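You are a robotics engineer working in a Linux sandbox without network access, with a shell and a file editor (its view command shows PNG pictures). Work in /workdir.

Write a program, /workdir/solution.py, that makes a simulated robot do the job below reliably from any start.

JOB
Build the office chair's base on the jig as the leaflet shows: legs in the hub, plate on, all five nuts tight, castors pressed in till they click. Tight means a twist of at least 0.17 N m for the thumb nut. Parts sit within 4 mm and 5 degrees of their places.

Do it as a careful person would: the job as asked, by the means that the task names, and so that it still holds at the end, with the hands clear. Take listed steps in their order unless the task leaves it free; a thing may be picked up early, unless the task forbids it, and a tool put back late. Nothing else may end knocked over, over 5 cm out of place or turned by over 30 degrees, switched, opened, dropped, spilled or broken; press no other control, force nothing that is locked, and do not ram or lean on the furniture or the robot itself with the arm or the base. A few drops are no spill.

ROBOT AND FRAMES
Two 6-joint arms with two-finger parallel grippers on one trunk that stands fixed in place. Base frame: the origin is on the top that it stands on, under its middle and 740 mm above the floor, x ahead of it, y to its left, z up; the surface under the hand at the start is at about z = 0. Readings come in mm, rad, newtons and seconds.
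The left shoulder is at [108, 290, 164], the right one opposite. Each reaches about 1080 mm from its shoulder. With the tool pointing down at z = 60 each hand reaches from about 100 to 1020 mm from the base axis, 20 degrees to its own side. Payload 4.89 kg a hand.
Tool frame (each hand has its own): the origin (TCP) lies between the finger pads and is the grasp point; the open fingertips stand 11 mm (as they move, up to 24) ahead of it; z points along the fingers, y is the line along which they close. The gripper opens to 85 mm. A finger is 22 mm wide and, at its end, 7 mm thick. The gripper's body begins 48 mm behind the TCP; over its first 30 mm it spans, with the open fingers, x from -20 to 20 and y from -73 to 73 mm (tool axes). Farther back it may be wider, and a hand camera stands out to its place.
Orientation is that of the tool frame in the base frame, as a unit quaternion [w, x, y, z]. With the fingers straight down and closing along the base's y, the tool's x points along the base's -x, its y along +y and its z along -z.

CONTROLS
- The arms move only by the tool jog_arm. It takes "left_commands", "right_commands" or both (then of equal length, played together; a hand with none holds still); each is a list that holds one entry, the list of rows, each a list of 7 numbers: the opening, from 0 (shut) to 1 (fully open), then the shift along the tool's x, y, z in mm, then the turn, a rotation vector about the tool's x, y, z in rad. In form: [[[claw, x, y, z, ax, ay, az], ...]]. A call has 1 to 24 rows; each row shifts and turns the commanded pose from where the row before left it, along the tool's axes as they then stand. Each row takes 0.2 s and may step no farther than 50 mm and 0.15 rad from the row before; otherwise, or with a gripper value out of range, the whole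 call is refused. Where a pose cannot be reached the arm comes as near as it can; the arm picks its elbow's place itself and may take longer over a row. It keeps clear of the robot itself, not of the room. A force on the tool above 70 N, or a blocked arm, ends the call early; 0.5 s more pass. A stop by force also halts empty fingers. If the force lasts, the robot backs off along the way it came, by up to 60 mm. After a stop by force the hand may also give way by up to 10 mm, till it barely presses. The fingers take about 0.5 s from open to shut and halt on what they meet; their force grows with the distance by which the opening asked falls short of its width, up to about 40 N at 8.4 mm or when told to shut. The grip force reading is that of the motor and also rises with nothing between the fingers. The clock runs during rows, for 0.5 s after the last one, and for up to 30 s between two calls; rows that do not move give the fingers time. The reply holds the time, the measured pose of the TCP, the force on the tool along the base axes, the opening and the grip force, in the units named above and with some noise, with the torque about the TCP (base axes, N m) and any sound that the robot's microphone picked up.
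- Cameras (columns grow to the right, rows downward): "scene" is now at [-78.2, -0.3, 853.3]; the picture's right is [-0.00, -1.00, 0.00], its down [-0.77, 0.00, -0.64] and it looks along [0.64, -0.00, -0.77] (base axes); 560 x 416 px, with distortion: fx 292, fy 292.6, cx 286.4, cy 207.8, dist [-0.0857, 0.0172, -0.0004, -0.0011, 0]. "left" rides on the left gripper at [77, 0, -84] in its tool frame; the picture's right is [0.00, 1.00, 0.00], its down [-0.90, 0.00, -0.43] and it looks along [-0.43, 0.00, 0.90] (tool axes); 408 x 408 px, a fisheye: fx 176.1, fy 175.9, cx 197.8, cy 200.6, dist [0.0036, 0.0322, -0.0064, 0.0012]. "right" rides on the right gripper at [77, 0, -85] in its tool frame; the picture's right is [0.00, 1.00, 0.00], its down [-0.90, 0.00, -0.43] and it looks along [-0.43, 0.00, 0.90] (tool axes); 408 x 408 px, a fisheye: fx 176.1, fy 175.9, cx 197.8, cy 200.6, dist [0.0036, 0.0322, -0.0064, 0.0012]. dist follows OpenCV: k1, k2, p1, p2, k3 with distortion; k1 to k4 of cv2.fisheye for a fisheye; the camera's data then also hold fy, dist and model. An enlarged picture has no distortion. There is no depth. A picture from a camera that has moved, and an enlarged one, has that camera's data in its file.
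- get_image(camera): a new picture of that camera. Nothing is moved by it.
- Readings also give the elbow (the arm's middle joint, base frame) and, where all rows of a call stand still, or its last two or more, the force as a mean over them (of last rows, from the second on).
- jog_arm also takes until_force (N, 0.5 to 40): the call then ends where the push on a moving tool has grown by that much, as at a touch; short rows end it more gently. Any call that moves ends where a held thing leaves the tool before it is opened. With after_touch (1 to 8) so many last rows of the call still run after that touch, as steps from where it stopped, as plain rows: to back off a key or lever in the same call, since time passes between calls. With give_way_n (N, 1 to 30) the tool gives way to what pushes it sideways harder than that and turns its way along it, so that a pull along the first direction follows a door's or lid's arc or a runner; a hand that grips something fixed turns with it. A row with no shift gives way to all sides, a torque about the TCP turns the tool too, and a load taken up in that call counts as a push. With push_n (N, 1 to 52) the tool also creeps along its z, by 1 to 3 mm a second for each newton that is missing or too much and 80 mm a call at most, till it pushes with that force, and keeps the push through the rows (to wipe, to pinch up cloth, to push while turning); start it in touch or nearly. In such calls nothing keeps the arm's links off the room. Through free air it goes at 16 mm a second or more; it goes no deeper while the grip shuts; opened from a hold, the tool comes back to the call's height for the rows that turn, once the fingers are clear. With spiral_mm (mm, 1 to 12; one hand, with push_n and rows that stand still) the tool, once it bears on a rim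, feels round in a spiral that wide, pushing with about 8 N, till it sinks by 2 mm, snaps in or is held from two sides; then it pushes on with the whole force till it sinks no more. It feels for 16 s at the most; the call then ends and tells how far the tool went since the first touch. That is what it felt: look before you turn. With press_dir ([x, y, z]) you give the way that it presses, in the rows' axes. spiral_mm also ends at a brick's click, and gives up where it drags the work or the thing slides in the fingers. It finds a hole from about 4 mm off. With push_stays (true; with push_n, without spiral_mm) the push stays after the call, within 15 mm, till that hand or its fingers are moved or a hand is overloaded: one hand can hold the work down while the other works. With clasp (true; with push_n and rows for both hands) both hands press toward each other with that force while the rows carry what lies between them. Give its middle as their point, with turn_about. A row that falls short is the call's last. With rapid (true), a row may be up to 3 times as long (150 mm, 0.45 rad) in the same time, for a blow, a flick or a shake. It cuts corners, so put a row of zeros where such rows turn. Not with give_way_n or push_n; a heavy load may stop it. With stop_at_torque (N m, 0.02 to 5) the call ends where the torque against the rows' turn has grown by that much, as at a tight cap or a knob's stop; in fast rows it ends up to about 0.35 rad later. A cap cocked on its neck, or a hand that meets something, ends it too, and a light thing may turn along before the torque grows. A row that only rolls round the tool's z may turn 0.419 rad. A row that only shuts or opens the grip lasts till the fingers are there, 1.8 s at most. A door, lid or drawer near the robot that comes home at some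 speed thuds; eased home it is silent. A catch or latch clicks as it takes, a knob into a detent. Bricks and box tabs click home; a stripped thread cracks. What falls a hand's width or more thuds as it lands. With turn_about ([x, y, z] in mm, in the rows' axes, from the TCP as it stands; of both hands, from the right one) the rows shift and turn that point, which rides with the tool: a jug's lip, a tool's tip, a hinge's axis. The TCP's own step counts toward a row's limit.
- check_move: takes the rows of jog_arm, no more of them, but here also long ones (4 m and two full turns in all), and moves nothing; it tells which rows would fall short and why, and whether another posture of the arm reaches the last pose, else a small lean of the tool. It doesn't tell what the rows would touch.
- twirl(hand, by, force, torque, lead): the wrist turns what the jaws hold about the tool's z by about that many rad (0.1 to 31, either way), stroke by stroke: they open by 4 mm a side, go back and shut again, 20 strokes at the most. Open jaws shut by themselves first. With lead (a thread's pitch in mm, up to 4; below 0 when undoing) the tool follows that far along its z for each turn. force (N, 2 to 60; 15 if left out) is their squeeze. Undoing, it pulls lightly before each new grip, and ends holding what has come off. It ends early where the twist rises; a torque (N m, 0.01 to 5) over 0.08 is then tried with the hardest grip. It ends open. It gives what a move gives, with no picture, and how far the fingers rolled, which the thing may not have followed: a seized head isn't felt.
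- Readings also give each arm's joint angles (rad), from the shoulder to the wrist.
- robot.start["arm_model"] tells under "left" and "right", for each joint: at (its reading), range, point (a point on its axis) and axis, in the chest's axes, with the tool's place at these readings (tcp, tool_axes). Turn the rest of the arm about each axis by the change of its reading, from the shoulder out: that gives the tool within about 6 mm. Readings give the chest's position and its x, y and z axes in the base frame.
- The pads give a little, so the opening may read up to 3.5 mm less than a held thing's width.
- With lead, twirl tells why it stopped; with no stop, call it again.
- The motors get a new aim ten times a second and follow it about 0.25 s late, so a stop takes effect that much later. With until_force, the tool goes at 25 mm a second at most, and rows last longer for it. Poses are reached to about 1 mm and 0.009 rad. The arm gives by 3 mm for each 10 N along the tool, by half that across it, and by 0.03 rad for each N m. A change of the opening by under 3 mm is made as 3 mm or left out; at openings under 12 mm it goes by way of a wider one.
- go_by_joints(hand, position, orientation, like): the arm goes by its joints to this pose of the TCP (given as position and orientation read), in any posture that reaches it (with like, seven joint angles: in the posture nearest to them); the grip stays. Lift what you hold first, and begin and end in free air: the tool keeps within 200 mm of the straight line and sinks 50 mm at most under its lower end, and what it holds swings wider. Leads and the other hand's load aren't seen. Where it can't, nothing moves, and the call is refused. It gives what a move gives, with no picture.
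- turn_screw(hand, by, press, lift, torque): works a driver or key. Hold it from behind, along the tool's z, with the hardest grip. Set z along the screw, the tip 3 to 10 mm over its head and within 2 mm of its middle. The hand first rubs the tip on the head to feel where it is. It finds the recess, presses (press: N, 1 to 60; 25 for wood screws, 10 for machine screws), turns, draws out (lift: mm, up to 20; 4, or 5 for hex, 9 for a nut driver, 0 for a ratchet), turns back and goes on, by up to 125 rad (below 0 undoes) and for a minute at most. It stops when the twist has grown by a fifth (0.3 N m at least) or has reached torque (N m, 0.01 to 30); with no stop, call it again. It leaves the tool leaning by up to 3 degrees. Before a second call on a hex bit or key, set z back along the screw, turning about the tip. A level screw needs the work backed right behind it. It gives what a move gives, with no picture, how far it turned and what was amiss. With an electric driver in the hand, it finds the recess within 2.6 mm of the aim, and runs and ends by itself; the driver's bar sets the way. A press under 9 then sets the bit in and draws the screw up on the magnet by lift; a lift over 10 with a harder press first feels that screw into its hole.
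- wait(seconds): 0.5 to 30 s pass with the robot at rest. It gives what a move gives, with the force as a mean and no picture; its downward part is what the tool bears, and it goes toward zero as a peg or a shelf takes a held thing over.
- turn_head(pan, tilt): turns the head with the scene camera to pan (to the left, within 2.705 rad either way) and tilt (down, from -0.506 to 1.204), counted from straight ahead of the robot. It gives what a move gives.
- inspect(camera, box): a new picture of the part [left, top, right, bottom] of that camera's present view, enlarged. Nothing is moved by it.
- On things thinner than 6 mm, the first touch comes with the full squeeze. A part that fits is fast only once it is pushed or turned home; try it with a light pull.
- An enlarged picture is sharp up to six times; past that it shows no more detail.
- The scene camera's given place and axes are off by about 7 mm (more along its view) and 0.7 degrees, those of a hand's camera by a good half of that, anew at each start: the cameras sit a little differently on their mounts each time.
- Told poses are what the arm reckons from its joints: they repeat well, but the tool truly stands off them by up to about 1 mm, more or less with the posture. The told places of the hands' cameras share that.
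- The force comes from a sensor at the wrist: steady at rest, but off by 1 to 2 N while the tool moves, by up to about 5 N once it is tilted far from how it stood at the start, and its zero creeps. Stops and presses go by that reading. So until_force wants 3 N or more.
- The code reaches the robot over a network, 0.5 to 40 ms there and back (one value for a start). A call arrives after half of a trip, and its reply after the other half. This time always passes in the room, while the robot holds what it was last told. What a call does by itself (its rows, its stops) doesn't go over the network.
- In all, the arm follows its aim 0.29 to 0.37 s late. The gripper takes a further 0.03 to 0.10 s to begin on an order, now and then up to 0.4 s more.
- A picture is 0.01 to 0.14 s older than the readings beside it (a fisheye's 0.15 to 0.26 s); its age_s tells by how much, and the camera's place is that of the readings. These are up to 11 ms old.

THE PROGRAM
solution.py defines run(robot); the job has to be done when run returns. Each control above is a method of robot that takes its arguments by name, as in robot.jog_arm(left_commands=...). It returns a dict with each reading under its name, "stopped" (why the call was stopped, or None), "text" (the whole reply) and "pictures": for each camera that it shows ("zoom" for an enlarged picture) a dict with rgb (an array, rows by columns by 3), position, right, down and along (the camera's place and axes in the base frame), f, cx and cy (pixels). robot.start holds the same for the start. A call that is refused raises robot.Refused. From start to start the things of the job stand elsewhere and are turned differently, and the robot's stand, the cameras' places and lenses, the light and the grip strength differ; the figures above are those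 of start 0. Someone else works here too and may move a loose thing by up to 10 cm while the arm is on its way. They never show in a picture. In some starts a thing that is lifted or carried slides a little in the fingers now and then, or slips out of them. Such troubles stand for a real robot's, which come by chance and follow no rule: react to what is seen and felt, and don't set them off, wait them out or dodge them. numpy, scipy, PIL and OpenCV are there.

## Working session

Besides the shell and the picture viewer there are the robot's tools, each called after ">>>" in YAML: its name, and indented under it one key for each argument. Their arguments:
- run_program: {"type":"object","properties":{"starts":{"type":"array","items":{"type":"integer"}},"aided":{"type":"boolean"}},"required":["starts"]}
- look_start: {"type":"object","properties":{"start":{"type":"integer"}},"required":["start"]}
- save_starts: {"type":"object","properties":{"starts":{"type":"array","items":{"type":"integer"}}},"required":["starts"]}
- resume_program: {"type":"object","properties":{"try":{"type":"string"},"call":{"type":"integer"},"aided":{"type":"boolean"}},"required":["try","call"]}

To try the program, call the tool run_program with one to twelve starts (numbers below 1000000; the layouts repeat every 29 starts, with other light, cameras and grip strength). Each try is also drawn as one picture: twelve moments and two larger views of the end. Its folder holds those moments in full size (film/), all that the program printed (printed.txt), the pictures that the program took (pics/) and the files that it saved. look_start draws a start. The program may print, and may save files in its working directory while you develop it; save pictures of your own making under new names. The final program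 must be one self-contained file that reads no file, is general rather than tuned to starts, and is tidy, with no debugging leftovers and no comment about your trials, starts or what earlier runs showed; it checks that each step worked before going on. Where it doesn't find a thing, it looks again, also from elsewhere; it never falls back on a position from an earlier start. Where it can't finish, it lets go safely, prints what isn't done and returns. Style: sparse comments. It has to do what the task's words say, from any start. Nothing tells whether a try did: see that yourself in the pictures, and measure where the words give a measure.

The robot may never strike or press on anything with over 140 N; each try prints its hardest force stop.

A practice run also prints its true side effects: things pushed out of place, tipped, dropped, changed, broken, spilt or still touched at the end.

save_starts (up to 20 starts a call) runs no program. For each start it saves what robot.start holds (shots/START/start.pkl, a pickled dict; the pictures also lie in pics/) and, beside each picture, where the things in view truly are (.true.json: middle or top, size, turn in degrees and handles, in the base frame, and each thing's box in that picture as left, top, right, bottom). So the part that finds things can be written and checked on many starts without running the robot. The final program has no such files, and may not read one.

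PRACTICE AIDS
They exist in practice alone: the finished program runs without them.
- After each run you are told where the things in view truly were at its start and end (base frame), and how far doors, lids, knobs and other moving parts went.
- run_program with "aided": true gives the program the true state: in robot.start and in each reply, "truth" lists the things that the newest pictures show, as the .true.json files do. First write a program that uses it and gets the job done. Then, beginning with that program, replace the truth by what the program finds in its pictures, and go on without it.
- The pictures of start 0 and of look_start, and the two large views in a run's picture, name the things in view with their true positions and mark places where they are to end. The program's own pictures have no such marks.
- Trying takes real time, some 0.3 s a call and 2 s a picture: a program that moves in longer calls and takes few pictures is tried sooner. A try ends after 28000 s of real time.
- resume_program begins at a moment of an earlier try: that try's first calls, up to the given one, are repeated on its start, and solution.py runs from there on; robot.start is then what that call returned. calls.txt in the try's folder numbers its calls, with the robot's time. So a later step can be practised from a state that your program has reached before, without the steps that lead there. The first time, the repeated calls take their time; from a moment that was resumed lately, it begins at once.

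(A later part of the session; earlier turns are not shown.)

```bash
cd /workdir/dev; sed -n 1,420p src/h_job.py
```

```text
# ---------------------------------------------------------------- handling

# entry: the height over its seat at which a part first meets it; play: the height from which it may be let go;
# focus, radius: what to look at while it is held
Joint = namedtuple("Joint", "entry play focus radius")
JOINTS = {LEG: Joint(39, 3.5, (60, 0, -15), 85), PLATE: Joint(10, 3.5, (0, 0, -5), 90),
          NUT: Joint(2, 5, (0, 0, 0), 50), CASTOR: Joint(22, 10, (8, 0, 10), 68)}
THREAD = 5.3
TORQUE = 0.26


def name(thing):
    return KINDS[thing.shape].name if thing.shape in KINDS else "leaflet"


def seated(shape, pose, goal):
    step, play = untwist(inv(goal) @ pose), JOINTS[shape].play
    return norm(step[:2]) < play and -7 < step[2] < play and np.degrees(norm(step[3:])) < 5 + 200 / shape.radius


class Hands:
    """Looks at, takes, fits and lets go of single things."""

    def __init__(self, robot):
        self.bench = Bench(robot)

    def look_at(self, point, distance):
        """Surveys the bench around a point with whichever camera gets there."""
        bench = self.bench
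        for arm in bench.arms[::1 if point[1] > 0 else -1]:
            if arm.regard(point, distance):
                return bench.survey(arm)

    def study(self, arm, thing):
        """Measures a loose thing from two sides; tells whether it is still there."""
        bench, kind = self.bench, KINDS[thing.shape]
        arm = next((arm for arm in (arm, arm.other) if arm.regard(thing.centre, kind.distance)), None)
        if arm is None:
            raise Trouble(f"no camera can be brought to the {kind.name}")
        bench.survey(arm)
        if thing not in bench.things:
            return False
        pictures = [arm.picture(thing.centre, thing.shape.radius + 12)]
        if arm.regard(thing.centre, kind.distance, 30, unlike=pictures[0].eye):
            pictures.append(arm.picture(thing.centre, thing.shape.radius + 12))
        scenery = bench.around(thing)
        thing.pose, share, _ = likeliest([fit(thing.shape, thing.pose, pictures, (5, 5, 3, 5, 5, 10), scenery=scenery),
                                          bench.recognise(kind, thing.centre, pictures, scenery)])
        if share < SURE:
            bench.things.remove(thing)
        elif thing.shape is CASTOR:
            self.stand_up(thing)
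        return share >= SURE

    def stand_up(self, castor):
        """A castor whose axle is where a socket would hold it stands upright in that socket."""
        for fifth in FIFTHS:
            socket = self.bench.hub.pose @ fifth @ SOCKET
            pose = socket @ turn("z", heading(inv(socket) @ castor.pose))
            offset = carry(castor.pose, AXLE) - carry(pose, AXLE)
            if norm(offset) < 10 and lean(castor.pose) < 20:
                castor.pose = shift(*offset) @ pose

    def glance(self, arm, thing, slack=(1.5, 1.5, 0.1, 0.3, 0.3, 1)):
        """Measures the thing in one picture, with this slack across and along the line of sight; tells whether it is there."""
        picture, scenery = arm.picture(thing.centre, thing.shape.radius + 12), self.bench.around(thing)
        sight = frame(thing.centre, Rotation.align_vectors([unit(thing.centre - picture.eye)], [[0, 0, 1]])[0].as_matrix())
        found = fit(thing.shape, thing.pose, [picture], slack, (3, 1.5, 0.8), scenery, sight)
        if found.share < 0.6:
            found = likeliest([found] + [fit(thing.shape, thing.pose @ turn("z", angle), [picture], np.maximum(slack, (4, 4, 1, 2, 2, 5)),
                                             (7, 5, 3, 1.5, 0.8), scenery, sight) for angle in (0, -15, 15)[:3 if thing.shape is NUT else 1]])
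        if found.share >= SURE:
            thing.pose = found.pose
        return found.share >= SURE

    def approach(self, arm, thing, grasp):
        """Brings the open fingers round the thing, after a last look at where it is."""
        arm.claw, tool = (grasp.width + PLAY) / 85, thing.pose @ grasp.pose
        arm.travel(tool @ shift(z=-BACK))
        if thing.shape in KINDS and not self.glance(arm, thing):
            raise Trouble(f"the {name(thing)} is no longer where it was")
        if arm.line(frame((thing.pose @ grasp.pose)[:3, 3], tool[:3, :3]), stride=5, rest=1, until_force=8):
            arm.back_off()
            raise Trouble(f"the fingers met something by the {name(thing)}")

    def take(self, arm, thing, grasp):
        self.approach(arm, thing, grasp)
        arm.grip(0)
        arm.load, arm.hold, arm.grasp = thing, inv(grasp.pose), grasp
        if thing.shape in KINDS and abs(arm.width - grasp.width) > 5:
            arm.let_go()
            raise Trouble(f"the fingers did not close well on the {name(thing)}")

    def lift(self, arm):
        """Raises the load, after drawing it out from under whatever overhangs it."""
        things, load = without(self.bench.things, arm.load), placed(arm.hold, arm.load.shape.skin())
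        start = shift(z=3) @ arm.aim
        asides = [turn("z", angle) @ shift(way) @ turn("z", -angle) for way in (15, 30, 50) for angle in range(0, 360, 30)]
        ways = [[*between(start, aside @ start, np.linspace(0, 1, 6)), *(shift(z=z) @ aside @ start for z in np.linspace(7, BACK - 3, 6))]
                for aside in [np.eye(4), *asides]]
        way = next((way for way in ways if arm.clearance(np.array(way), arm.width, things, load, most=5.0).min() > -2), ways[0])
        if (way is not ways[0] and arm.jog(way[:6], until_force=14) or arm.line(way[-1], stride=5, until_force=14)) and arm.holding:
            thing = arm.let_go()
            raise Trouble(f"the {name(thing)} is caught")
        arm.check_load()

    def measure_hold(self, arm):
        """Finds how the part sits in the fingers, where it may have slid; gives the picture."""
        arm.check_load()
        thing, joint, tool = arm.load, JOINTS[arm.load.shape], arm.pose
        picture = arm.picture(carry(tool @ arm.hold, joint.focus), joint.radius)
        pads = tool @ shift(z=fingertip(arm.width) - 12)

        def fitted(pose, turns):
            return fit(thing.shape, pose, [picture], (1.5, 0.8, 1.5, *turns), (3, 1.5, 0.8), pivot=pads)

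        found = fitted(tool @ arm.hold, (1, thing.shape.radius / 50, 1.5))
        if found.share < 0.65:
            slid = [pads @ shift(x, 0, z) @ turn("y", angle) @ inv(pads) @ tool @ arm.hold
                    for x, z, angle in itertools.product(range(-18, 19, 3), range(-9, 25, 3), range(-24, 25, 4))]
            slid = likeliest(fitted(pose, (3, 4, 3)) for pose in search(thing.shape, slid, [picture], 0, 2.5))
            found = slid if slid.share > found.share + 0.12 else found
        if found.share < 0.4:
            raise Trouble(f"the {name(thing)} does not show clearly in the fingers")
        thing.pose, arm.hold = found.pose, inv(tool) @ found.pose
        return picture

    def hover(self, arm, place, height):
        """Holds the part over the place; gives the place as the hand's camera sees it."""
        for _ in range(3):
            before = arm.hold
            arm.travel(shift(z=height) @ place.pose @ inv(arm.hold))
            picture = self.measure_hold(arm)
            if np.max(np.divide(apart(before, arm.hold), (5, 6))) < 1:
                break
            grasp = Grasp(inv(arm.hold), arm.width, 0)
            if awkwardness(arm, [place.pose], [grasp], without(self.bench.things, arm.load)).min() == np.inf:
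                raise Trouble(f"the {name(arm.load)} has slid too far in the fingers")
        base = place.base
        if base is None:
            return place.pose
        scenery = [thing for thing in self.bench.around() if thing.shape is not base.shape]
        pose, _, evidence = fit(base.shape, base.pose, [picture], (1.5, 1.5, 0.1, 0.05, 0.05, 0.3), (3, 1.5, 0.8), scenery,
                                shift(*carry(place.pose, JOINTS[arm.load.shape].focus)))
        return pose @ inv(base.pose) @ place.pose if evidence > 15 else place.pose

    def set_down(self, arm, place):
        goal = self.hover(arm, place, 30) @ inv(arm.hold)
        arm.line(shift(z=-8) @ goal, stride=3, until_force=4)

    def insert(self, arm, place):
        """Lowers the held part into its seat and feels for the way in where it bears on the rim."""
        entry, play, _, _ = JOINTS[arm.load.shape]

        def height():
            arm.check_load()
            return (inv(goal) @ arm.pose @ arm.hold)[2, 3]

        for _ in range(3):
            goal = self.hover(arm, place, entry + 16)
            arm.line(shift(z=entry + 5) @ goal @ inv(arm.hold), rest=1)
            arm.line(shift(z=-3) @ goal @ inv(arm.hold), stride=2.5 if entry > 5 else 1, until_force=5 if entry > 5 else 3)
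            if arm.load.shape is NUT:
                self.start_thread(arm)
            elif height() > play:
                arm.press(11, spiral_mm=4)
            if height() > play:
                self.measure_hold(arm)
            if height() <= play:
                return
            arm.line(shift(z=entry + 16 - height()) @ arm.aim, stride=5)
        raise Trouble(f"the {name(arm.load)} does not go into its seat")

    def carry_to(self, arm, thing, grasp, place):
        self.take(arm, thing, grasp)
        self.lift(arm)
        if place.base is None:
            self.set_down(arm, place)
        else:
            self.insert(arm, place)
        arm.let_go()

    def start_thread(self, arm):
        """Turns the held nut back and forth under a light push, which centres it on the stud and catches the thread."""
        nut, things = arm.aim @ arm.hold, without(self.bench.things, arm.load)
        for pace in (6, 4, 2):
            poses = np.array([nut @ turn("z", pace * k) @ inv(arm.hold) for k in (1, 2, 1, 0, -1, -2, -3)])
            if arm.clearance(np.vstack([poses, poses[-1:] @ shift(z=-BACK / 2)]), arm.width + PLAY, things).min() > 0:
                break
        arm.press(6, poses)

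    def press_home(self, arm):
        """Presses the held castor ever harder, until it clicks or the fingers slip; tells whether it clicked."""
        self.bench.heard, heights = "", []
        for force in range(16, 53, 4):
            arm.press(force)
            heights.append(arm.pose[2, 3])
            clicked = "snap" in self.bench.heard or "click" in self.bench.heard
            if clicked or heights[-1] < heights[0] - 12:
                break
        arm.press(2)
        return clicked

    def twirl(self, arm, angle):
        """Turns the nut between the fingers until it resists or has made this angle; gives why it stopped."""
        rolled, stopped = 0.0, None
        while not stopped and rolled < abs(angle) - 1:
            reply = self.bench.call("twirl", hand=arm.side, by=float(np.sign(angle) * min(31, abs(angle) - rolled)),
                                    lead=float(np.sign(angle)), torque=TORQUE if angle > 0 else 2 * TORQUE)
            rolled, stopped = rolled + max(abs(reply.get("fingers rolled", 0)), 1), reply["stopped"]
        arm.aim = arm.pose
        arm.grip(24 + PLAY)
        arm.back_off()
        return stopped or ""

    def tighten(self, nut, seat):
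        """Runs the nut down its stud to the torque, and sees that it has come down on the plate."""
        bench = self.bench
        nut.pose = seat @ shift(z=np.clip((inv(seat) @ nut.pose)[2, 3], 0, THREAD)) @ turn("z", heading(inv(seat) @ nut.pose))
        grasps = [grasp for grasp in GRASPS[NUT] if lean(grasp.pose) > 179 and grasp.cost < 1]
        costs = [awkwardness(arm, [nut.pose], grasps, without(bench.things, nut))[0]
                 + norm(arm.solve(nut.pose @ np.array([grasp.pose for grasp in grasps]))[0] - arm.joints, axis=1) / 4
                 for arm in bench.arms]
        k, g = np.unravel_index(np.argmin(costs), np.shape(costs))
        if costs[k][g] == np.inf:
            raise Trouble("no hand gets straight over the thumb nut")
        arm = bench.arms[k]
        self.approach(arm, nut, grasps[g])
        above = nut.pose @ grasps[g].pose @ shift(z=-BACK)
        stopped = self.twirl(arm, 2 * np.pi * (THREAD + 2.5))
        arm.travel(above)
        picture = arm.picture(nut.centre, NUT.radius + 10)
        nut.pose, share, _ = likeliest([fit(NUT, nut.pose @ shift(z=-drop) @ turn("z", angle), [picture], (0.3, 0.3, 2, 0.5, 0.5, 8),
                                            (2, 1.2, 0.8), bench.around(nut)) for drop in (0, 2.5, 5) for angle in (0, 15, 30)])
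        if "torque" not in stopped or share < SURE:
            raise Trouble("the thumb nut did not come tight")
        if (inv(seat) @ nut.pose)[2, 3] > THREAD / 2:
            self.approach(arm, nut, min(grasps, key=lambda grasp: apart(nut.pose @ grasp.pose, above)[1]))
            self.twirl(arm, -2 * np.pi * (THREAD / 2 + 1))
            raise Trouble("the thumb nut stuck above the plate")

    def measure_leaflet(self):
        bench, pictures = self.bench, []
        for arm, y in ((bench.right, -80), (bench.left, 80)):
            if arm.regard(carry(bench.leaflet.pose, (50, y, 0)), 520):
                pictures.append(arm.picture())
        if pictures:
            bench.find_leaflet(pictures)

    def leaflet_move(self, goal):
        return plan(self.bench.arms, self.bench.things, [self.bench.leaflet], [Place(goal)], [], Counter())

    def slide_leaflet(self, goal):
        cost, leaflet, arm, grasp, _ = self.leaflet_move(goal)
        if cost == np.inf:
            raise Trouble("the leaflet is out of reach")
        self.take(arm, leaflet, grasp)
        for pose in (shift(z=4) @ leaflet.pose, shift(z=4) @ goal, goal):
            if arm.line(pose @ grasp.pose, stride=5, until_force=8):
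                break
        arm.let_go()
        self.measure_leaflet()
        if apart(leaflet.pose, goal)[0] > 15:
            raise Trouble("the leaflet did not slide to where it should")


# ---------------------------------------------------------------- the job

SWIVEL_COST = 40.0
ATTEMPTS = 12


class Job(Hands):
    def __init__(self, robot):
        super().__init__(robot)
        self.dislikes, self.move, self.leaflet_home = Counter(), None, None
        self.steps = [("finding the jig", self.get_bearings)]
        self.steps += [(f"leg {n}", self.fit_leg, FIFTHS[k]) for n, k in enumerate((1, 2, 0, 3, 4), 1)]
        self.steps += [("clamp plate", self.fit_plate)]
        self.steps += [(f"thumb nut {n}", self.fit_nut, FIFTHS[k]) for n, k in enumerate((0, 2, 4, 1, 3), 1)]
        self.steps += [(f"castor {n}", self.fit_castor, FIFTHS[k]) for n, k in enumerate((0, 4, 1, 3, 2), 1)]

    def get_bearings(self):
        bench = self.bench
        bench.find_jig()
        self.measure_leaflet()
        for arm in bench.arms:
            bench.calibrate(arm)
        self.measure_leaflet()
        self.leaflet_home = bench.leaflet.pose
        for x, y in ((-20, 170), (-200, 380), (100, 400), (-30, -400)):
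            self.look_at(carry(bench.jig.pose, (x, y, 0)), 380)
        self.look_for(*KINDS.values())

    def look_for(self, *kinds):
        """Goes over the table until no part of these kinds is missing."""
        bench = self.bench
        spots = list(carry(bench.jig.pose, box((-330, -90, 150), range(-480, 481, 240), [0])))
        point = carry(bench.jig.pose, (0, -400 if bench.missing(LEGS) else 400, 0))
        while spots and any(bench.missing(kind) for kind in kinds):
            spots.sort(key=lambda spot: -norm(spot - point))
            self.look_at(spots.pop(), 280)

    def fit_leg(self, fifth):
        self.mount(LEGS, [Place(self.bench.hub.pose @ fifth, self.bench.hub)]).loose = False

    def fit_plate(self):
        self.mount(PLATES, [Place(self.bench.hub.pose @ fifth, self.bench.hub) for fifth in FIFTHS]).loose = False

    def fit_nut(self, fifth):
        hub = self.bench.hub.pose
        seat = hub @ fifth @ STUD @ shift(z=3)
        nut = self.mount(NUTS, [Place(seat @ shift(z=THREAD) @ turn("z", angle), Thing(PLATE, hub)) for angle in range(0, 360, 15)])
        self.tighten(nut, seat)
        nut.loose = False

    def fit_castor(self, fifth):
        """The wheels trail outward as the leaflet draws them, unless no arm can set them so."""
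        bench, leg = self.bench, Thing(LEG, self.bench.hub.pose @ fifth)
        castor = self.mount(CASTORS, [Place(leg.pose @ SOCKET @ turn("z", angle), leg, SWIVEL_COST * (angle != 0))
                                      for angle in range(0, 360, 30)])
        # A grip on the wheels' flat faces squares the castor up, and it presses hardest.
        others = Counter({(arm, grasp): 10 for arm in bench.arms for grasp in GRASPS[CASTOR] if grasp.width != FLATS})
        seat = Place(castor.pose)
        self.move = cost, _, arm, grasp, _ = plan(bench.arms, bench.things, [castor], [seat], [], self.dislikes + others)
        if cost == np.inf:
            raise Trouble("no hand gets at the castor to press it")
        self.take(arm, castor, grasp)
        clicked = self.press_home(arm)
        arm.let_go()
        castor.pose, castor.loose = seat.pose, not clicked
        if not clicked:
            self.dislikes += others
            raise Trouble("the castor did not click")

    def mount(self, kind, goals):
        """Brings a part of this kind to one of the goals, by as many moves as that takes."""
        for _ in range(10):
            move = self.next_move(kind, goals)
            if move is None:
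                continue
            _, thing, arm, grasp, place = self.move = move
            final = any(place is goal for goal in goals)
            if not (final and seated(kind.shape, thing.pose, place.pose)):
                self.carry_to(arm, thing, grasp, place)
                if not final:
                    continue
                seen = self.glance(arm, thing, (3, 3, 1.5, 1.5, 1.5, 20 if kind is NUTS else 3))
                place = min(goals, key=lambda goal: apart(goal.pose, thing.pose)[1])
                if not (seen and seated(kind.shape, thing.pose, place.pose)):
                    raise Trouble(f"the {kind.name} does not lie in its seat")
            thing.pose = shift(*(thing.centre - carry(place.pose, thing.shape.centre))) @ place.pose
            return thing
        raise Trouble(f"no {kind.name} could be brought to its seat")

    def next_move(self, kind, goals):
        """A move of a freshly measured part; None where the bench had to be changed or seen anew first."""
        bench, future = self.bench, Thing(kind.shape, goals[0].pose)
        hindering = [thing for thing in bench.loose() if self.crowds(thing, future)]
        hindering += [thing for thing in bench.loose() if thing not in hindering and self.shuts_in(thing, future)]
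        parts = [thing for thing in hindering if thing.shape is kind.shape][:1] or bench.loose(kind)
        if not parts:
            self.look_for(kind)
            if not bench.loose(kind):
                raise Trouble(f"a {kind.name} is missing")
            return None
        for thing in hindering:
            if thing not in parts:
                return self.put_aside(thing)
        move = self.best_move(bench.things, parts, goals)
        if move.cost > 2.5 * REGRASP_COST and self.make_room(move, parts, goals):
            return None
        if move.cost == np.inf:
            for thing in parts:
                self.study(bench.left if thing.centre[1] > 0 else bench.right, thing)
            raise Trouble(f"there is no way to take a {kind.name} to its seat")
        if not self.study(move.arm, move.thing):
            return None
        there = [goal for goal in goals if seated(kind.shape, move.thing.pose, goal.pose) and goal.cost < move.cost + 1]
        move = self.best_move(bench.things, [move.thing], there or goals)
        return move if move.cost < np.inf else None

    def best_move(self, things, parts, goals):
        move = plan(self.bench.arms, things, parts, goals, [], self.dislikes)
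        if move.cost < REGRASP_COST + 2:
            return move
        stops = self.open_places(parts[0], on_board=parts[0].shape is NUT) + self.free_sockets(parts)
        return plan(self.bench.arms, things, parts, goals, stops, self.dislikes)

    def crowds(self, thing, other):
        """Whether the thing is in the other's way or under it."""
        return min(gap(placed(shift(z=z) @ thing.pose, thing.shape.skin()), [other]).min() for z in (0, 15, 30, 45)) < 6

    def shuts_in(self, thing, other):
        """Whether the thing would be much harder to take with the other beside it."""
        if gap(placed(thing.pose, thing.shape.skin()), [other], 130).min() > 120:
            return False
        grasps, fixed = GRASPS[thing.shape], [each for each in self.bench.things if not each.loose]
        now, later = (min(np.min(awkwardness(arm, [thing.pose], grasps, things) + [grasp.cost for grasp in grasps])
                          for arm in self.bench.arms) for things in (fixed, [*fixed, other]))
        return later > max(now + 3, 6)

    def open_places(self, thing, at_need=None, on_board=False):
        """Ways to lay the thing steadily, or at need with this side up, on the open table or on the board between the legs."""
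        bench, radius = self.bench, thing.shape.radius
        things = bench.around(thing) + [Thing(LEG, bench.hub.pose @ fifth) for fifth in FIFTHS]
        points = carry(bench.jig.pose, box(np.arange(radius - 195, 265 - radius, 25), np.arange(radius - 560, 610 - radius, 25), [0]))
        room = np.min([gap(np.c_[points + (0, 0, z), 0 * points[:, 0]], things, radius + 70) for z in (6, 40, 75)], axis=0) - radius
        spots = []
        for k in np.argsort(norm(points - thing.centre, axis=1) / 15 - room):
            if len(spots) < 3 and room[k] > 10 and all(norm(points[k] - spot) > 180 for spot in spots):
                spots.append(points[k])
        for fifth in FIFTHS * on_board:
            point = carry(bench.jig.pose @ fifth, (-170, 0, 12))
            if all(norm(other.centre - point) > other.shape.radius + radius + 20 for other in without(bench.loose(), thing)):
                spots.append(point)
        kind = KINDS[thing.shape]
        ups = [(up, 0) for up in kind.ups[:kind.steady]] + ([] if at_need is None else [(at_need, 8)])
```

```bash
cd /workdir/dev; sed -n 420,540p src/h_job.py; cat src/g_grasps.py
```

```text
        ups = [(up, 0) for up in kind.ups[:kind.steady]] + ([] if at_need is None else [(at_need, 8)])
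        return [Place(shift(*spot) @ turn("z", angle) @ resting(thing.shape, up), cost=0.3 * rank + cost)
                for rank, spot in enumerate(spots) for up, cost in ups for angle in range(0, 360, 60)]

    def free_sockets(self, parts):
        bench = self.bench
        taken = [thing.pose[:3, 3] for thing in bench.things if thing.shape is CASTOR and [thing] != parts]
        legs = [Thing(LEG, bench.hub.pose @ fifth) for fifth in FIFTHS if parts[0].shape is CASTOR]
        return [Place(leg.pose @ SOCKET @ turn("z", angle), leg) for leg in legs for angle in range(0, 360, 45)
                if all(norm(point - (leg.pose @ SOCKET)[:3, 3]) > 30 for point in taken)]

    def put_aside(self, thing):
        bench = self.bench
        if not self.study(bench.left if thing.centre[1] > 0 else bench.right, thing):
            return
        places = self.open_places(thing, thing.pose[2, :3])
        move = plan(bench.arms, bench.things, [thing], places, [], self.dislikes) if places else None
        if move is None or move.cost == np.inf:
            raise Trouble(f"a {name(thing)} lies in the way and cannot be taken")
        self.move = move
        self.carry_to(move.arm, thing, move.grasp, move.place)

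    def in_the_way(self, goal):
        """The things that the leaflet would run into if it were slid to the goal."""
        leaflet = self.bench.leaflet
        swept = placed(between(leaflet.pose, goal, np.linspace(0, 1, 12)), np.c_[LEAFLET.edges[:, :3], 0 * LEAFLET.edges[:, 0]])
        return [thing for thing in self.bench.around(leaflet)
                if gap(swept.reshape(-1, 4), [thing]).min() < min(5, gap(swept[0], [thing]).min() - 1)]

    def move_leaflet(self, goal):
        for thing in self.in_the_way(goal):
            if thing in self.bench.loose():
                self.put_aside(thing)
        self.slide_leaflet(goal)

    def make_room(self, move, parts, goals):
        """Slides the leaflet aside or moves a neighbour away where that makes the job much easier."""
        bench = self.bench
        others = without(bench.things, bench.leaflet)
        least, best, best_pose = self.best_move(others, parts, goals).cost, move.cost - REGRASP_COST, None
        for x, y in sorted(itertools.product((0, -25), range(-200, 201, 40)), key=lambda step: abs(step[1]) - 9 * step[0]):
            if best < least + 2 or least == np.inf or x and best_pose is not None:
                break
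            pose = shift(*bench.jig.pose[:3, :2] @ (x, y)) @ self.leaflet_home
            met = self.in_the_way(pose)
            if all(thing.loose for thing in met) and self.leaflet_move(pose).cost < np.inf:
                cost = self.best_move([*others, Thing(LEAFLET, pose)], parts, goals).cost + 3 * len(met)
                if cost < best - 1:
                    best, best_pose = cost, pose
        if best_pose is not None:
            self.move_leaflet(best_pose)
            return True
        if move.cost == np.inf:
            points = np.array([goals[0].pose[:3, 3], *(part.centre for part in parts)])
            neighbours = [thing for thing in bench.loose() if thing not in parts]
            for thing in sorted(neighbours, key=lambda thing: norm(points - thing.centre, axis=1).min())[:4]:
                if self.best_move(without(bench.things, thing), parts, goals).cost < np.inf:
                    self.put_aside(thing)
                    return True
        return False

    def lay_down(self, arm):
        """Lays what the hand holds on an open place, or lowers it where it is if it gets to none."""
        places = self.open_places(arm.load, -arm.hold[2, :3])
        costs = awkwardness(arm, [place.pose for place in places], [Grasp(inv(arm.hold), arm.width, 0)],
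                            without(self.bench.things, arm.load))[:, 0] + [place.cost for place in places]
        with contextlib.suppress(Trouble):
            if costs.min() < np.inf:
                arm.travel(shift(z=35) @ places[np.argmin(costs)].pose @ inv(arm.hold))
        arm.line(shift(z=-arm.aim[2, 3]) @ arm.aim, stride=3, until_force=4)
        arm.let_go()

    def recover(self):
        """Empties the hands and looks again at where the trouble was."""
        bench, move, self.move = self.bench, self.move, None
        for arm in bench.arms:
            if arm.load is bench.leaflet:
                arm.let_go()
            elif arm.holding:
                self.lay_down(arm)
            elif arm.load is not None:
                bench.things.remove(arm.load)
                arm.load = None
        if move:
            self.dislikes[move.arm, move.grasp] += 2
            self.look_at(move.arm.pose[:3, 3] * (1, 1, 0), 300)

    def attempt(self, label, action, *arguments):
        for _ in range(ATTEMPTS):
            try:
                self.recover()
                action(*arguments)
                self.dislikes, self.move = Counter(), None
                return True
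            except Trouble as trouble:
                print(f"{label}: {trouble}")
        return False

    def tidy_up(self):
        bench = self.bench
        if self.leaflet_home is not None and apart(bench.leaflet.pose, self.leaflet_home)[0] > 15:
            self.move_leaflet(self.leaflet_home)
        for arm in bench.arms:
            arm.claw = 1.0
            arm.make_way()


def run(robot):
    job = Job(robot)
    steps = job.steps
    while steps and job.attempt(*steps[0]):
        steps.pop(0)
    if not job.attempt("tidying up", job.tidy_up):
        steps.append(("tidying up",))
    print("Not done: " + ", ".join(step[0] for step in steps) if steps else "The base is built.")


# ---------------------------------------------------------------- grasps and plans

REGRASP_COST = 6.0
FLATS = 48.0


@dataclass(eq=False)
class Grasp:
    pose: np.ndarray
    width: float
    cost: float


def pinches(contact, width, reach, tilt, cost=0.0, turned_cost=0.0):
    """The two grasps, half a turn apart, that close along the y of contact with the fingertips reach beyond it."""
    pose = contact @ turn("y", tilt) @ shift(z=reach - fingertip(width))
    return [Grasp(pose, width, cost), Grasp(pose @ turn("z", 180), width, cost + turned_cost)]


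def leg_grasps():
    for x, z, width, cost in ((112, -11, 47.3, 0), (135, -8, 45.4, 1), (158, -5, 43.4, 3)):
        for tilt in range(-50, 60, 10):
            yield from pinches(shift(x, 0, z) @ DOWN, width, 10, tilt, cost + abs(tilt) / 25, turned_cost=2)


def plate_grasps():
    for angle, tilt in itertools.product(range(0, 180, 18), range(-48, 60, 12)):
        reach = (5.7 - 11 * np.sin(np.radians(abs(tilt)))) / np.cos(np.radians(tilt))
        yield from pinches(turn("z", angle) @ shift(z=10) @ DOWN, 55, reach, tilt, abs(tilt) / 12)


def nut_grasps():
    for angle, tilt in itertools.product(np.arange(0, 180, 22.5), (0, -20, 20, -40, 40, -55, 55, -90, 90, -130, 130, 180)):
        cost = 0.5 * (tilt != 0) + 0.5 * (angle % 45 == 0)
        yield from pinches(turn("z", angle) @ shift(z=15) @ DOWN, 24, 8 if tilt == 0 else 3, tilt, cost)
    for angle, aside in itertools.product(range(0, 180, 15), (-5, 5)):
        yield from pinches(turn("z", angle) @ shift(aside, 0, 15) @ DOWN, 24, 1, 0, 4)


def castor_grasps():
    for tilt in range(-180, 180, 15):
        yield from pinches(shift(12, 0, 35) @ DOWN, FLATS, 14, tilt, turned_cost=1)
        yield from pinches(shift(20, 0, 29) @ turn("z", 90) @ DOWN, 57, 12, tilt, 1)
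        for slope in (35, 55, 80):
            yield from pinches(shift(*AXLE) @ turn("y", slope) @ shift(1.75) @ turn("z", 90) @ DOWN, 53.5, 12, tilt, 2.5)
    for tilt in (-55, -50):
        yield from pinches(shift(12, 0, 35) @ DOWN, FLATS, 14, tilt, turned_cost=1)
    for slope, tilt in itertools.product(range(0, 165, 15), (-90, 90)):
        yield from pinches(shift(*AXLE) @ turn("y", slope) @ shift(1.75) @ turn("z", 90) @ DOWN, 53.5, -8, tilt, 4)


def leaflet_grasps():
    for y, tilt in itertools.product(range(-160, 161, 40), (-30, 0, 30)):
        yield from pinches(shift(-152.5, y, 263) @ turn("y", -30.2) @ turn("z", 90) @ DOWN, 26, 25, tilt, abs(y) / 50 + abs(tilt) / 30)


def fitting(shape, grasps):
    """Those grasps in which the opened hand keeps clear of the part itself."""
    part = [Thing(shape, np.eye(4))]
    return [grasp for grasp in grasps if all(
        gap(placed(grasp.pose @ shift(z=-back), hand_balls(grasp.width + PLAY)), part).min() > 0.9 for back in (0, 12, 25))]


GRASPS = {shape: fitting(shape, grasps()) for shape, grasps in (
    (LEG, leg_grasps), (PLATE, plate_grasps), (NUT, nut_grasps), (CASTOR, castor_grasps), (LEAFLET, leaflet_grasps))}
Place = namedtuple("Place", "pose base cost", defaults=(None, 0.0))
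Move = namedtuple("Move", "cost thing arm grasp place")


def without(things, unwanted):
    return [thing for thing in things if thing is not unwanted]


def awkwardness(arm, poses, grasps, things):
    """For each pose of a part and each grasp, the cost of taking it from there or of putting it there."""
    tools = np.array(poses)[:, None] @ np.array([grasp.pose for grasp in grasps]).reshape(-1, 4, 4)
    slant = 180 - lean(tools)
    gaps = np.where(slant < 78, 8.0, -np.inf)
    widths = np.broadcast_to([grasp.width for grasp in grasps], gaps.shape)
    roll = np.zeros(gaps.shape)
    for back, up in ((0, 0), (BACK, 0), (0, BACK), (BACK / 2, 0), (0, BACK / 2)):
        for width in np.unique(widths):
            chosen = (widths == width) & (gaps > 0.5)
            if chosen.any():
                moved = shift(z=up) @ tools[chosen] @ shift(z=-back)
                gaps[chosen] = np.minimum(gaps[chosen], arm.clearance(moved, width + PLAY, things, most=8.0))
                roll[chosen] = np.maximum(roll[chosen], abs(arm.solve(moved)[0][:, 5]))
    return np.where((gaps > 0.5) & (roll < 2.96), (slant / 40) ** 2 + 10 / gaps.clip(0.5) - 1.25 + 8 * (roll - 2.55).clip(0), np.inf)


def plan(arms, things, parts, goals, stops, dislikes):
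    """The first move of the cheapest way to get one of the parts to a goal; it may be taken anew at the stops."""
    grasps, places = GRASPS[parts[0].shape], goals + stops
    own = np.array([[grasp.cost + dislikes[arm, grasp] for grasp in grasps] for arm in arms])
    take = own + [[awkwardness(arm, [part.pose], grasps, without(things, part))[0] for arm in arms] for part in parts]
    put = np.full((len(places), *own.shape), np.inf)
    for k, arm in enumerate(arms):
        useful = np.flatnonzero((take[:, k].min(0) < np.inf) | bool(stops and take.min() < np.inf))
        put[:, k, useful] = awkwardness(arm, [place.pose for place in places], [grasps[g] for g in useful],
                                        things if len(parts) > 1 else without(things, parts[0]))
    put += np.array([place.cost for place in places])[:, None, None]
    onward = np.r_[np.zeros(len(goals)), np.full(len(stops), np.inf)]
    for _ in range(3):
        in_hand = (put + onward[:, None, None]).min(0)
        onward[len(goals):] = (put[len(goals):] + own + in_hand).min((1, 2)) + REGRASP_COST
    costs = take[:, None] + put + onward[:, None, None]
    t, p, k, g = np.unravel_index(np.argmin(costs), costs.shape)
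    return Move(costs[t, p, k, g], parts[t], arms[k], grasps[g], places[p])
```

```bash
cd /workdir/dev; cat src/e_arm.py
```

```text
# ---------------------------------------------------------------- the arms

TOOL_LENGTH = 242.0
JOINT_LOW = np.array([-2.2, -1.2, 0.25, 0.25, 0.4, -3.0])
JOINT_HIGH = np.array([1.5, 1.7, 2.65, 3.0, np.pi - 0.4, 3.0])
PLAY = 12.0
BACK = 50.0
HOME = (-0.05, -0.35, 1.75, 1.4, np.pi / 2, 0)
CAMERA = frame((77, 0, -84.5), [[0, -0.9026, -0.4305], [1, 0, 0], [0, -0.4305, 0.9026]])


def fingertip(width):
    """How far the fingertips stand ahead of the TCP at an opening."""
    return np.sqrt(57.15 ** 2 - (width / 2 - 4.9) ** 2) - 32


def hand_balls(width):
    """The gripper and its camera as balls (x, y, z, radius) in the tool frame."""
    half, tip = width / 2, fingertip(width)
    finger = [(x, half + 3.7, tip - z, 3.7) for x in (-7.5, 0, 7.5) for z in (3.5, 10, 17, 24, 31)]
    finger += [(x, half + 9.5, tip - z, 3.7) for x in (-4, 4) for z in (11, 19, 27)]
    finger += [(x, half + y, tip - z, r) for x in (-6, 6) for y, z, r in ((10, 38, 8), (17, 45, 9), (24, 52, 10))]
    finger += [(0, 0.55 * half + 30, tip - 72, 21), (0, 59, -62 - 0.62 * half, 11), (0, 0.3 * half + 12, -68, 21), (0, 42, -92, 24)]
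    body = [(0, 0, -105, 42), (0, 0, -145, 46), (0, 0, -190, 46), (79, 0, -97, 25), (53, 0, -115, 16)]
    body += [(-43, y, z, 14.5) for y in (-5, 5) for z in (-91, -112)]
    return np.vstack([finger, np.array(finger) * (1, -1, 1, 1), body])


def spin(axis, angles):
    return Rotation.from_rotvec(np.outer(angles, np.eye(3)["xyz".index(axis)])).as_matrix()


class Linkage:
    """One arm's kinematics. The left arm is the mirror image of the right."""

    def __init__(self, side):
        self.mirror = np.diag([1.0, -1.0 if side == "left" else 1.0, 1.0, 1.0])
        self.shoulder = np.array([60.0, -420.0, 164.0])

    def _points(self, q):
        def out(angle, length):
            return length * np.c_[np.sin(angle), 0 * angle, np.cos(angle)]
        elbow = out(q[:, 1], 425)
        wrist = elbow + out(q[:, 1] + q[:, 2], 392)
        return elbow, wrist, wrist + out(q[:, 1] + q[:, 2] - q[:, 3] + np.pi / 2, 100) + (0, 134, 0)

    def forward(self, q):
        swing = spin("z", q[:, 0])
        poses = np.tile(np.eye(4), (len(q), 1, 1))
        poses[:, :3, :3] = (swing @ spin("y", q[:, 1] + q[:, 2] - q[:, 3]) @ spin("x", np.pi / 2 - q[:, 4])
                            @ DOWN[:3, :3] @ spin("z", q[:, 5]))
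        poses[:, :3, 3] = self.shoulder + (swing @ self._points(q)[2][..., None])[..., 0] + TOOL_LENGTH * poses[:, :3, 2]
        return self.mirror @ poses @ self.mirror

    def solve(self, poses):
        """Joint angles for a stack of tool poses, and which of them lie within the joints' ranges."""
        poses = self.mirror @ poses @ self.mirror
        x, y, z = (poses[:, :3, 3] - TOOL_LENGTH * poses[:, :3, 2] - self.shoulder).T
        radius = np.maximum(np.hypot(x, y), 135)
        q1 = np.arctan2(y, x) - np.arcsin(134 / radius)
        local = spin("z", -q1) @ poses[:, :3, :3]
        pitch, roll = np.arctan2(-local[:, 0, 2], -local[:, 2, 2]), np.arcsin(np.clip(-local[:, 1, 2], -1, 1))
        out, up = np.sqrt(radius ** 2 - 134 ** 2) - 100 * np.cos(pitch), z + 100 * np.sin(pitch)
        q3 = np.arccos(np.clip((out ** 2 + up ** 2 - 425 ** 2 - 392 ** 2) / (2 * 425 * 392), -1, 1))
        q2 = np.arctan2(out, up) - np.arctan2(392 * np.sin(q3), 425 + 392 * np.cos(q3))
        rest = DOWN[:3, :3] @ spin("x", roll) @ spin("y", -pitch) @ local
        q = np.c_[q1, q2, q3, q2 + q3 - pitch, np.pi / 2 + roll, np.arctan2(rest[:, 1, 0], rest[:, 0, 0])]
        return q, np.all((q > JOINT_LOW) & (q < JOINT_HIGH), axis=1)

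    def balls(self, q):
        """The links as balls (x, y, z, radius), for a stack of joint angles."""
        elbow, wrist, hand = self._points(q)
        y = np.array([0, 1, 0])
        links = [(k * elbow + 138 * y, 52) for k in np.linspace(0.3, 0.75, 7)] + [(0.93 * elbow + 138 * y, 86)]
        links += [(elbow + k * y, 62) for k in (10, 60)] + [(0.87 * elbow + 0.13 * wrist + 7 * y, 58)]
        links += [(elbow + k * (wrist - elbow) + 7 * y, 42) for k in np.linspace(0.25, 0.9, 6)]
        links += [(wrist + k * y, 46) for k in (-10, 60, 134)] + [(hand, 50), (1.5 * hand - 0.5 * (wrist + 134 * y), 42)]
        centres = np.stack([centre for centre, _ in links], 1) @ np.swapaxes(spin("z", q[:, 0]), 1, 2) + self.shoulder
        return np.dstack([carry(self.mirror, centres), np.tile([radius for _, radius in links], (len(q), 1))])


def placed(pose, balls):
    centres = carry(pose, balls[:, :3])
    return np.concatenate([centres, np.broadcast_to(balls[:, 3:], (*centres.shape[:-1], 1))], -1)


def gap(balls, things, most=25.0):
    """How far each ball is from the nearest thing, up to most."""
    gaps = np.full(len(balls), most)
    reach = balls[:, 3] + most
    for thing in things:
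        corners = carry(thing.pose, thing.shape.corners)
        near = np.flatnonzero(balls[:, 2] - reach < corners[:, 2].max())
        for k in (1, 0):
            near = near[abs(balls[near, k] - balls[near, k].clip(corners[:, k].min(), corners[:, k].max())) < reach[near]]
        if len(near):
            distance = thing.shape.distance(carry(inv(thing.pose), balls[near, :3]), reach[near])
            gaps[near] = np.minimum(gaps[near], distance - balls[near, 3])
    return gaps


def between(a, b, shares):
    step = untwist(inv(a) @ b)
    return np.array([a @ twist(share * step) for share in shares])


def detours(start, end, clear):
    """Ways between two postures, from trees of clear steps grown at random from both."""
    chance, trees = np.random.default_rng(0), ([[start]], [[end]])
    for k in range(300):
        own, other = trees[k % 2], trees[1 - k % 2]
        way = own[chance.integers(len(own))]
        q = way[-1] + chance.normal(0, 0.25, 6) + (0, -0.1, 0, -0.1, 0, 0)
        if clear([way[-1], q]):
            own.append([*way, q])
            way = own[-1] + min(other, key=lambda way: norm(way[-1] - q))[::-1]
            yield way[::-1] if k % 2 else way


class Arm(Linkage):
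    """Moves one arm, and knows what it holds."""

    def __init__(self, bench, side):
        super().__init__(side)
        self.bench, self.side = bench, side
        self.aim, self.claw = self.pose, 1.0
        self.mount = np.eye(4)
        self.parked = Thing(PARKED, self.mirror)
        self.load, self.hold, self.grasp = None, None, None

    def read(self, name):
        return self.bench.reading[f"{self.side}_{name}"]

    @property
    def pose(self):
        w, x, y, z = self.read("orientation")
        return frame(self.read("position"), Rotation.from_quat([x, y, z, w]).as_matrix())

    @property
    def joints(self):
        return np.delete(self.read("joint angles"), 2)

    @property
    def width(self):
        return float(np.clip(self.read("gripper_width"), 0, 85))

    @property
    def holding(self):
        return self.load is not None and self.width > self.grasp.width / 2

    @property
    def other(self):
        return next(arm for arm in self.bench.arms if arm is not self)

    def body(self):
        return np.vstack([self.balls(self.joints[None])[0], placed(self.pose, hand_balls(self.width))])

    def clearance(self, poses, width, things, load=None, most=25.0):
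        """The least gap at each tool pose, the links' gaps counting half; minus infinity where it is out of reach."""
        q, reached = self.solve(poses)
        hand = hand_balls(width) if load is None else np.vstack([hand_balls(width), load])
        gaps = np.where(reached, most, -np.inf)
        for balls, share in ((self.balls(q[reached]) + (0, 0, 0, 4), 0.5), (placed(poses[reached], hand), 1.0)):
            found = share * gap(balls.reshape(-1, 4), [*things, self.other.parked], most / share)
            gaps[reached] = np.minimum(gaps[reached], found.reshape(balls.shape[:2]).min(1))
        return gaps

    def jog(self, poses, rest=0, **options):
        """Plays one row to each pose and then some rows at rest; gives the reason if it was stopped."""
        poses = [self.aim, *poses]
        poses += [poses[-1]] * rest
        rows = [[self.claw, *map(float, untwist(inv(a) @ b))] for a, b in zip(poses, poses[1:])]
        for first in range(0, len(rows), 24):
            stopped = self.bench.call("jog_arm", **{f"{self.side}_commands": [rows[first:first + 24]]}, **options)["stopped"]
            if stopped:
                break
        distance, angle = apart(poses[-1], self.pose)
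        astray = stopped or "push_n" in options or distance > 2.5 or angle > 1.2
        self.aim = self.pose if astray else between(poses[-1], self.pose, [0.5])[0]
        return stopped

    def line(self, goal, stride=20.0, rest=0, **options):
        distance, angle = apart(self.aim, goal)
        count = int(max(distance / stride, angle / 5)) + 1
        return self.jog(between(self.aim, goal, np.arange(1, count + 1) / count), rest, **options)

    def press(self, force, poses=(), **options):
        """Pushes straight down, at rest or on the way through some poses."""
        return self.jog(poses, rest=0 if len(poses) else 6, push_n=force, press_dir=[-float(value) for value in self.aim[2, :3]], **options)

    def grip(self, width):
        self.claw = float(np.clip(width / 85, 0, 1))
        self.jog([], rest=1)

    def back_off(self):
        self.line(self.aim @ shift(z=-BACK), stride=12, rest=2)

    def let_go(self):
        thing, self.load = self.load, None
        thing.pose = self.pose @ self.hold
        self.grip(max(self.width, self.grasp.width) + PLAY)
        self.back_off()
        return thing

    def check_load(self):
        if not self.holding:
            raise Trouble(f"the {self.side} hand has lost its load")

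    def route(self, goal):
        """Tool poses for a clear way to the goal: an arc if there is one, else a way round."""
        things = [thing for thing in self.bench.things if thing is not self.load]
        load = None if self.load is None else placed(self.hold, self.load.shape.skin())
        width = max(self.width, 85 * self.claw)
        start, end = self.solve(np.array([self.aim, goal]))[0].clip(JOINT_LOW + 1e-3, JOINT_HIGH - 1e-3)
        ends = self.forward(np.array([start, end]))
        at_ends = self.clearance(ends, width, things, load)

        def clear(way, room):
            poses = self.forward(np.vstack([self._stretch(a, b)[0] for a, b in zip(way, way[1:])]))
            gone = norm(poses[:, None, :3, 3] - ends[:, :3, 3], axis=2)
            return np.all(self.clearance(poses, width, things, load) >= np.minimum(room, (at_ends + room / 120 * gone).min(1) - 1.5))

        raised = np.array([0, -1, 0, -1, 0, 0])
        arcs = [[start, start + a * raised, end + b * raised, end]
                for a, b in sorted(itertools.product((0, 0.08, 0.18, 0.32, 0.5), repeat=2), key=sum)]
        for room in (18, 6):
            way = next((way for way in itertools.chain(arcs, detours(start, end, lambda way: clear(way, room))) if clear(way, room)), None)
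            if way is not None:
                return [pose for a, b in zip(way, way[1:]) if abs(a - b).max() > 1e-6 for pose in self.forward(self._stretch(a, b)[1])]
        raise Trouble(f"the {self.side} arm has no clear way")

    def _stretch(self, a, b):
        """Joint angles from a to b: close together for checking, and one to a row, eased at both ends."""
        poses = self.forward(np.linspace(a, b, 21))
        steps = np.array([apart(first, second) for first, second in zip(poses, poses[1:])]).max(0) * 20
        size = max(steps[0] / (32 if self.load else 42), steps[1] / 7.5, abs(a - b).max() / 0.16)
        count = int(size) + 3
        pace = np.minimum(1, np.minimum(np.arange(count) + 1, count - np.arange(count)) / 2.5)
        return np.linspace(a, b, int(3 * size) + 3)[1:], a + np.outer(np.cumsum(pace) / pace.sum(), b - a)

    def travel(self, goal):
        """Through free air to the goal, and to rest there."""
        self.other.make_way()
        stopped = self.jog(self.route(goal), rest=2)
        if not stopped and apart(self.aim, goal)[0] > 0.5:
            stopped = self.line(goal, rest=2)
        if stopped:
            raise Trouble(f"the {self.side} arm was stopped: {stopped}")

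    def make_way(self):
        home = self.forward(np.array([HOME]))[0]
        if apart(self.pose, home)[0] > 30 and self.jog(self.route(home)):
            raise Trouble(f"the {self.side} arm could not make way")

    def regard(self, point, distance, tilt=0, unlike=None):
        """Brings the camera this far from the point, at about this tilt and on another side than unlike, if it can."""
        views = [(a, t, r, d) for t in (0, 15, 30, 45) for a in range(0, 360 if t else 1, 45)
                 for r in range(0, 360, 45) for d in (1, 1.3, 1.7)]
        poses = np.array([shift(*point) @ turn("z", a) @ turn("y", t) @ turn("z", r) @ DOWN @ shift(-77, 0, 84.5 - d * distance)
                          for a, t, r, d in views])
        eyes = carry(poses, CAMERA[:3, 3])
        tilts, distances = np.array(views)[:, [1, 3]].T
        costs = norm((self.solve(poses)[0] - self.joints) * (2, 2, 2, 1, 1, 0.6), axis=1) + abs(tilts - tilt) / 12 + 6 * distances
        if unlike is not None:
            costs += 100 * (unit(eyes - point) @ unit(unlike - point) > np.cos(np.radians(24)))
        costs[self.clearance(poses, 85, self.bench.things) < 12] = np.inf
        for k in np.argsort(costs)[:np.sum(costs < np.inf)]:
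            if not any(thing.hides(point[None] + (0, 0, 25), eyes[k])[0] for thing in self.bench.things if thing.shape is LEAFLET):
                self.claw = 1.0
                self.travel(poses[k])
                return True
        return False

    def picture(self, point=None, radius=0.0):
        """The hand camera's whole view, or the part around a point, enlarged."""
        if point is None:
            data = self.bench.call("get_image", camera=self.side)["pictures"][self.side]
        else:
            lens = self.bench.lenses[self.side]
            x, y, z = carry(inv(self.pose @ CAMERA @ self.mount), point)
            middle = (lens["cx"], lens["cy"]) + lens["f"] * np.arctan2(np.hypot(x, y), z) * unit([x, y])
            half = np.clip(lens["f"] * np.arctan(radius / norm([x, y, z])), 34, 130)
            middle = middle.clip(half, len(lens["rgb"]) - half)
            corners = [int(value) for value in np.r_[middle - half, middle + half]]
            data = self.bench.call("inspect", camera=self.side, box=corners)["pictures"]["zoom"]
        return Picture(data, self.mount, self.bench.body())
```

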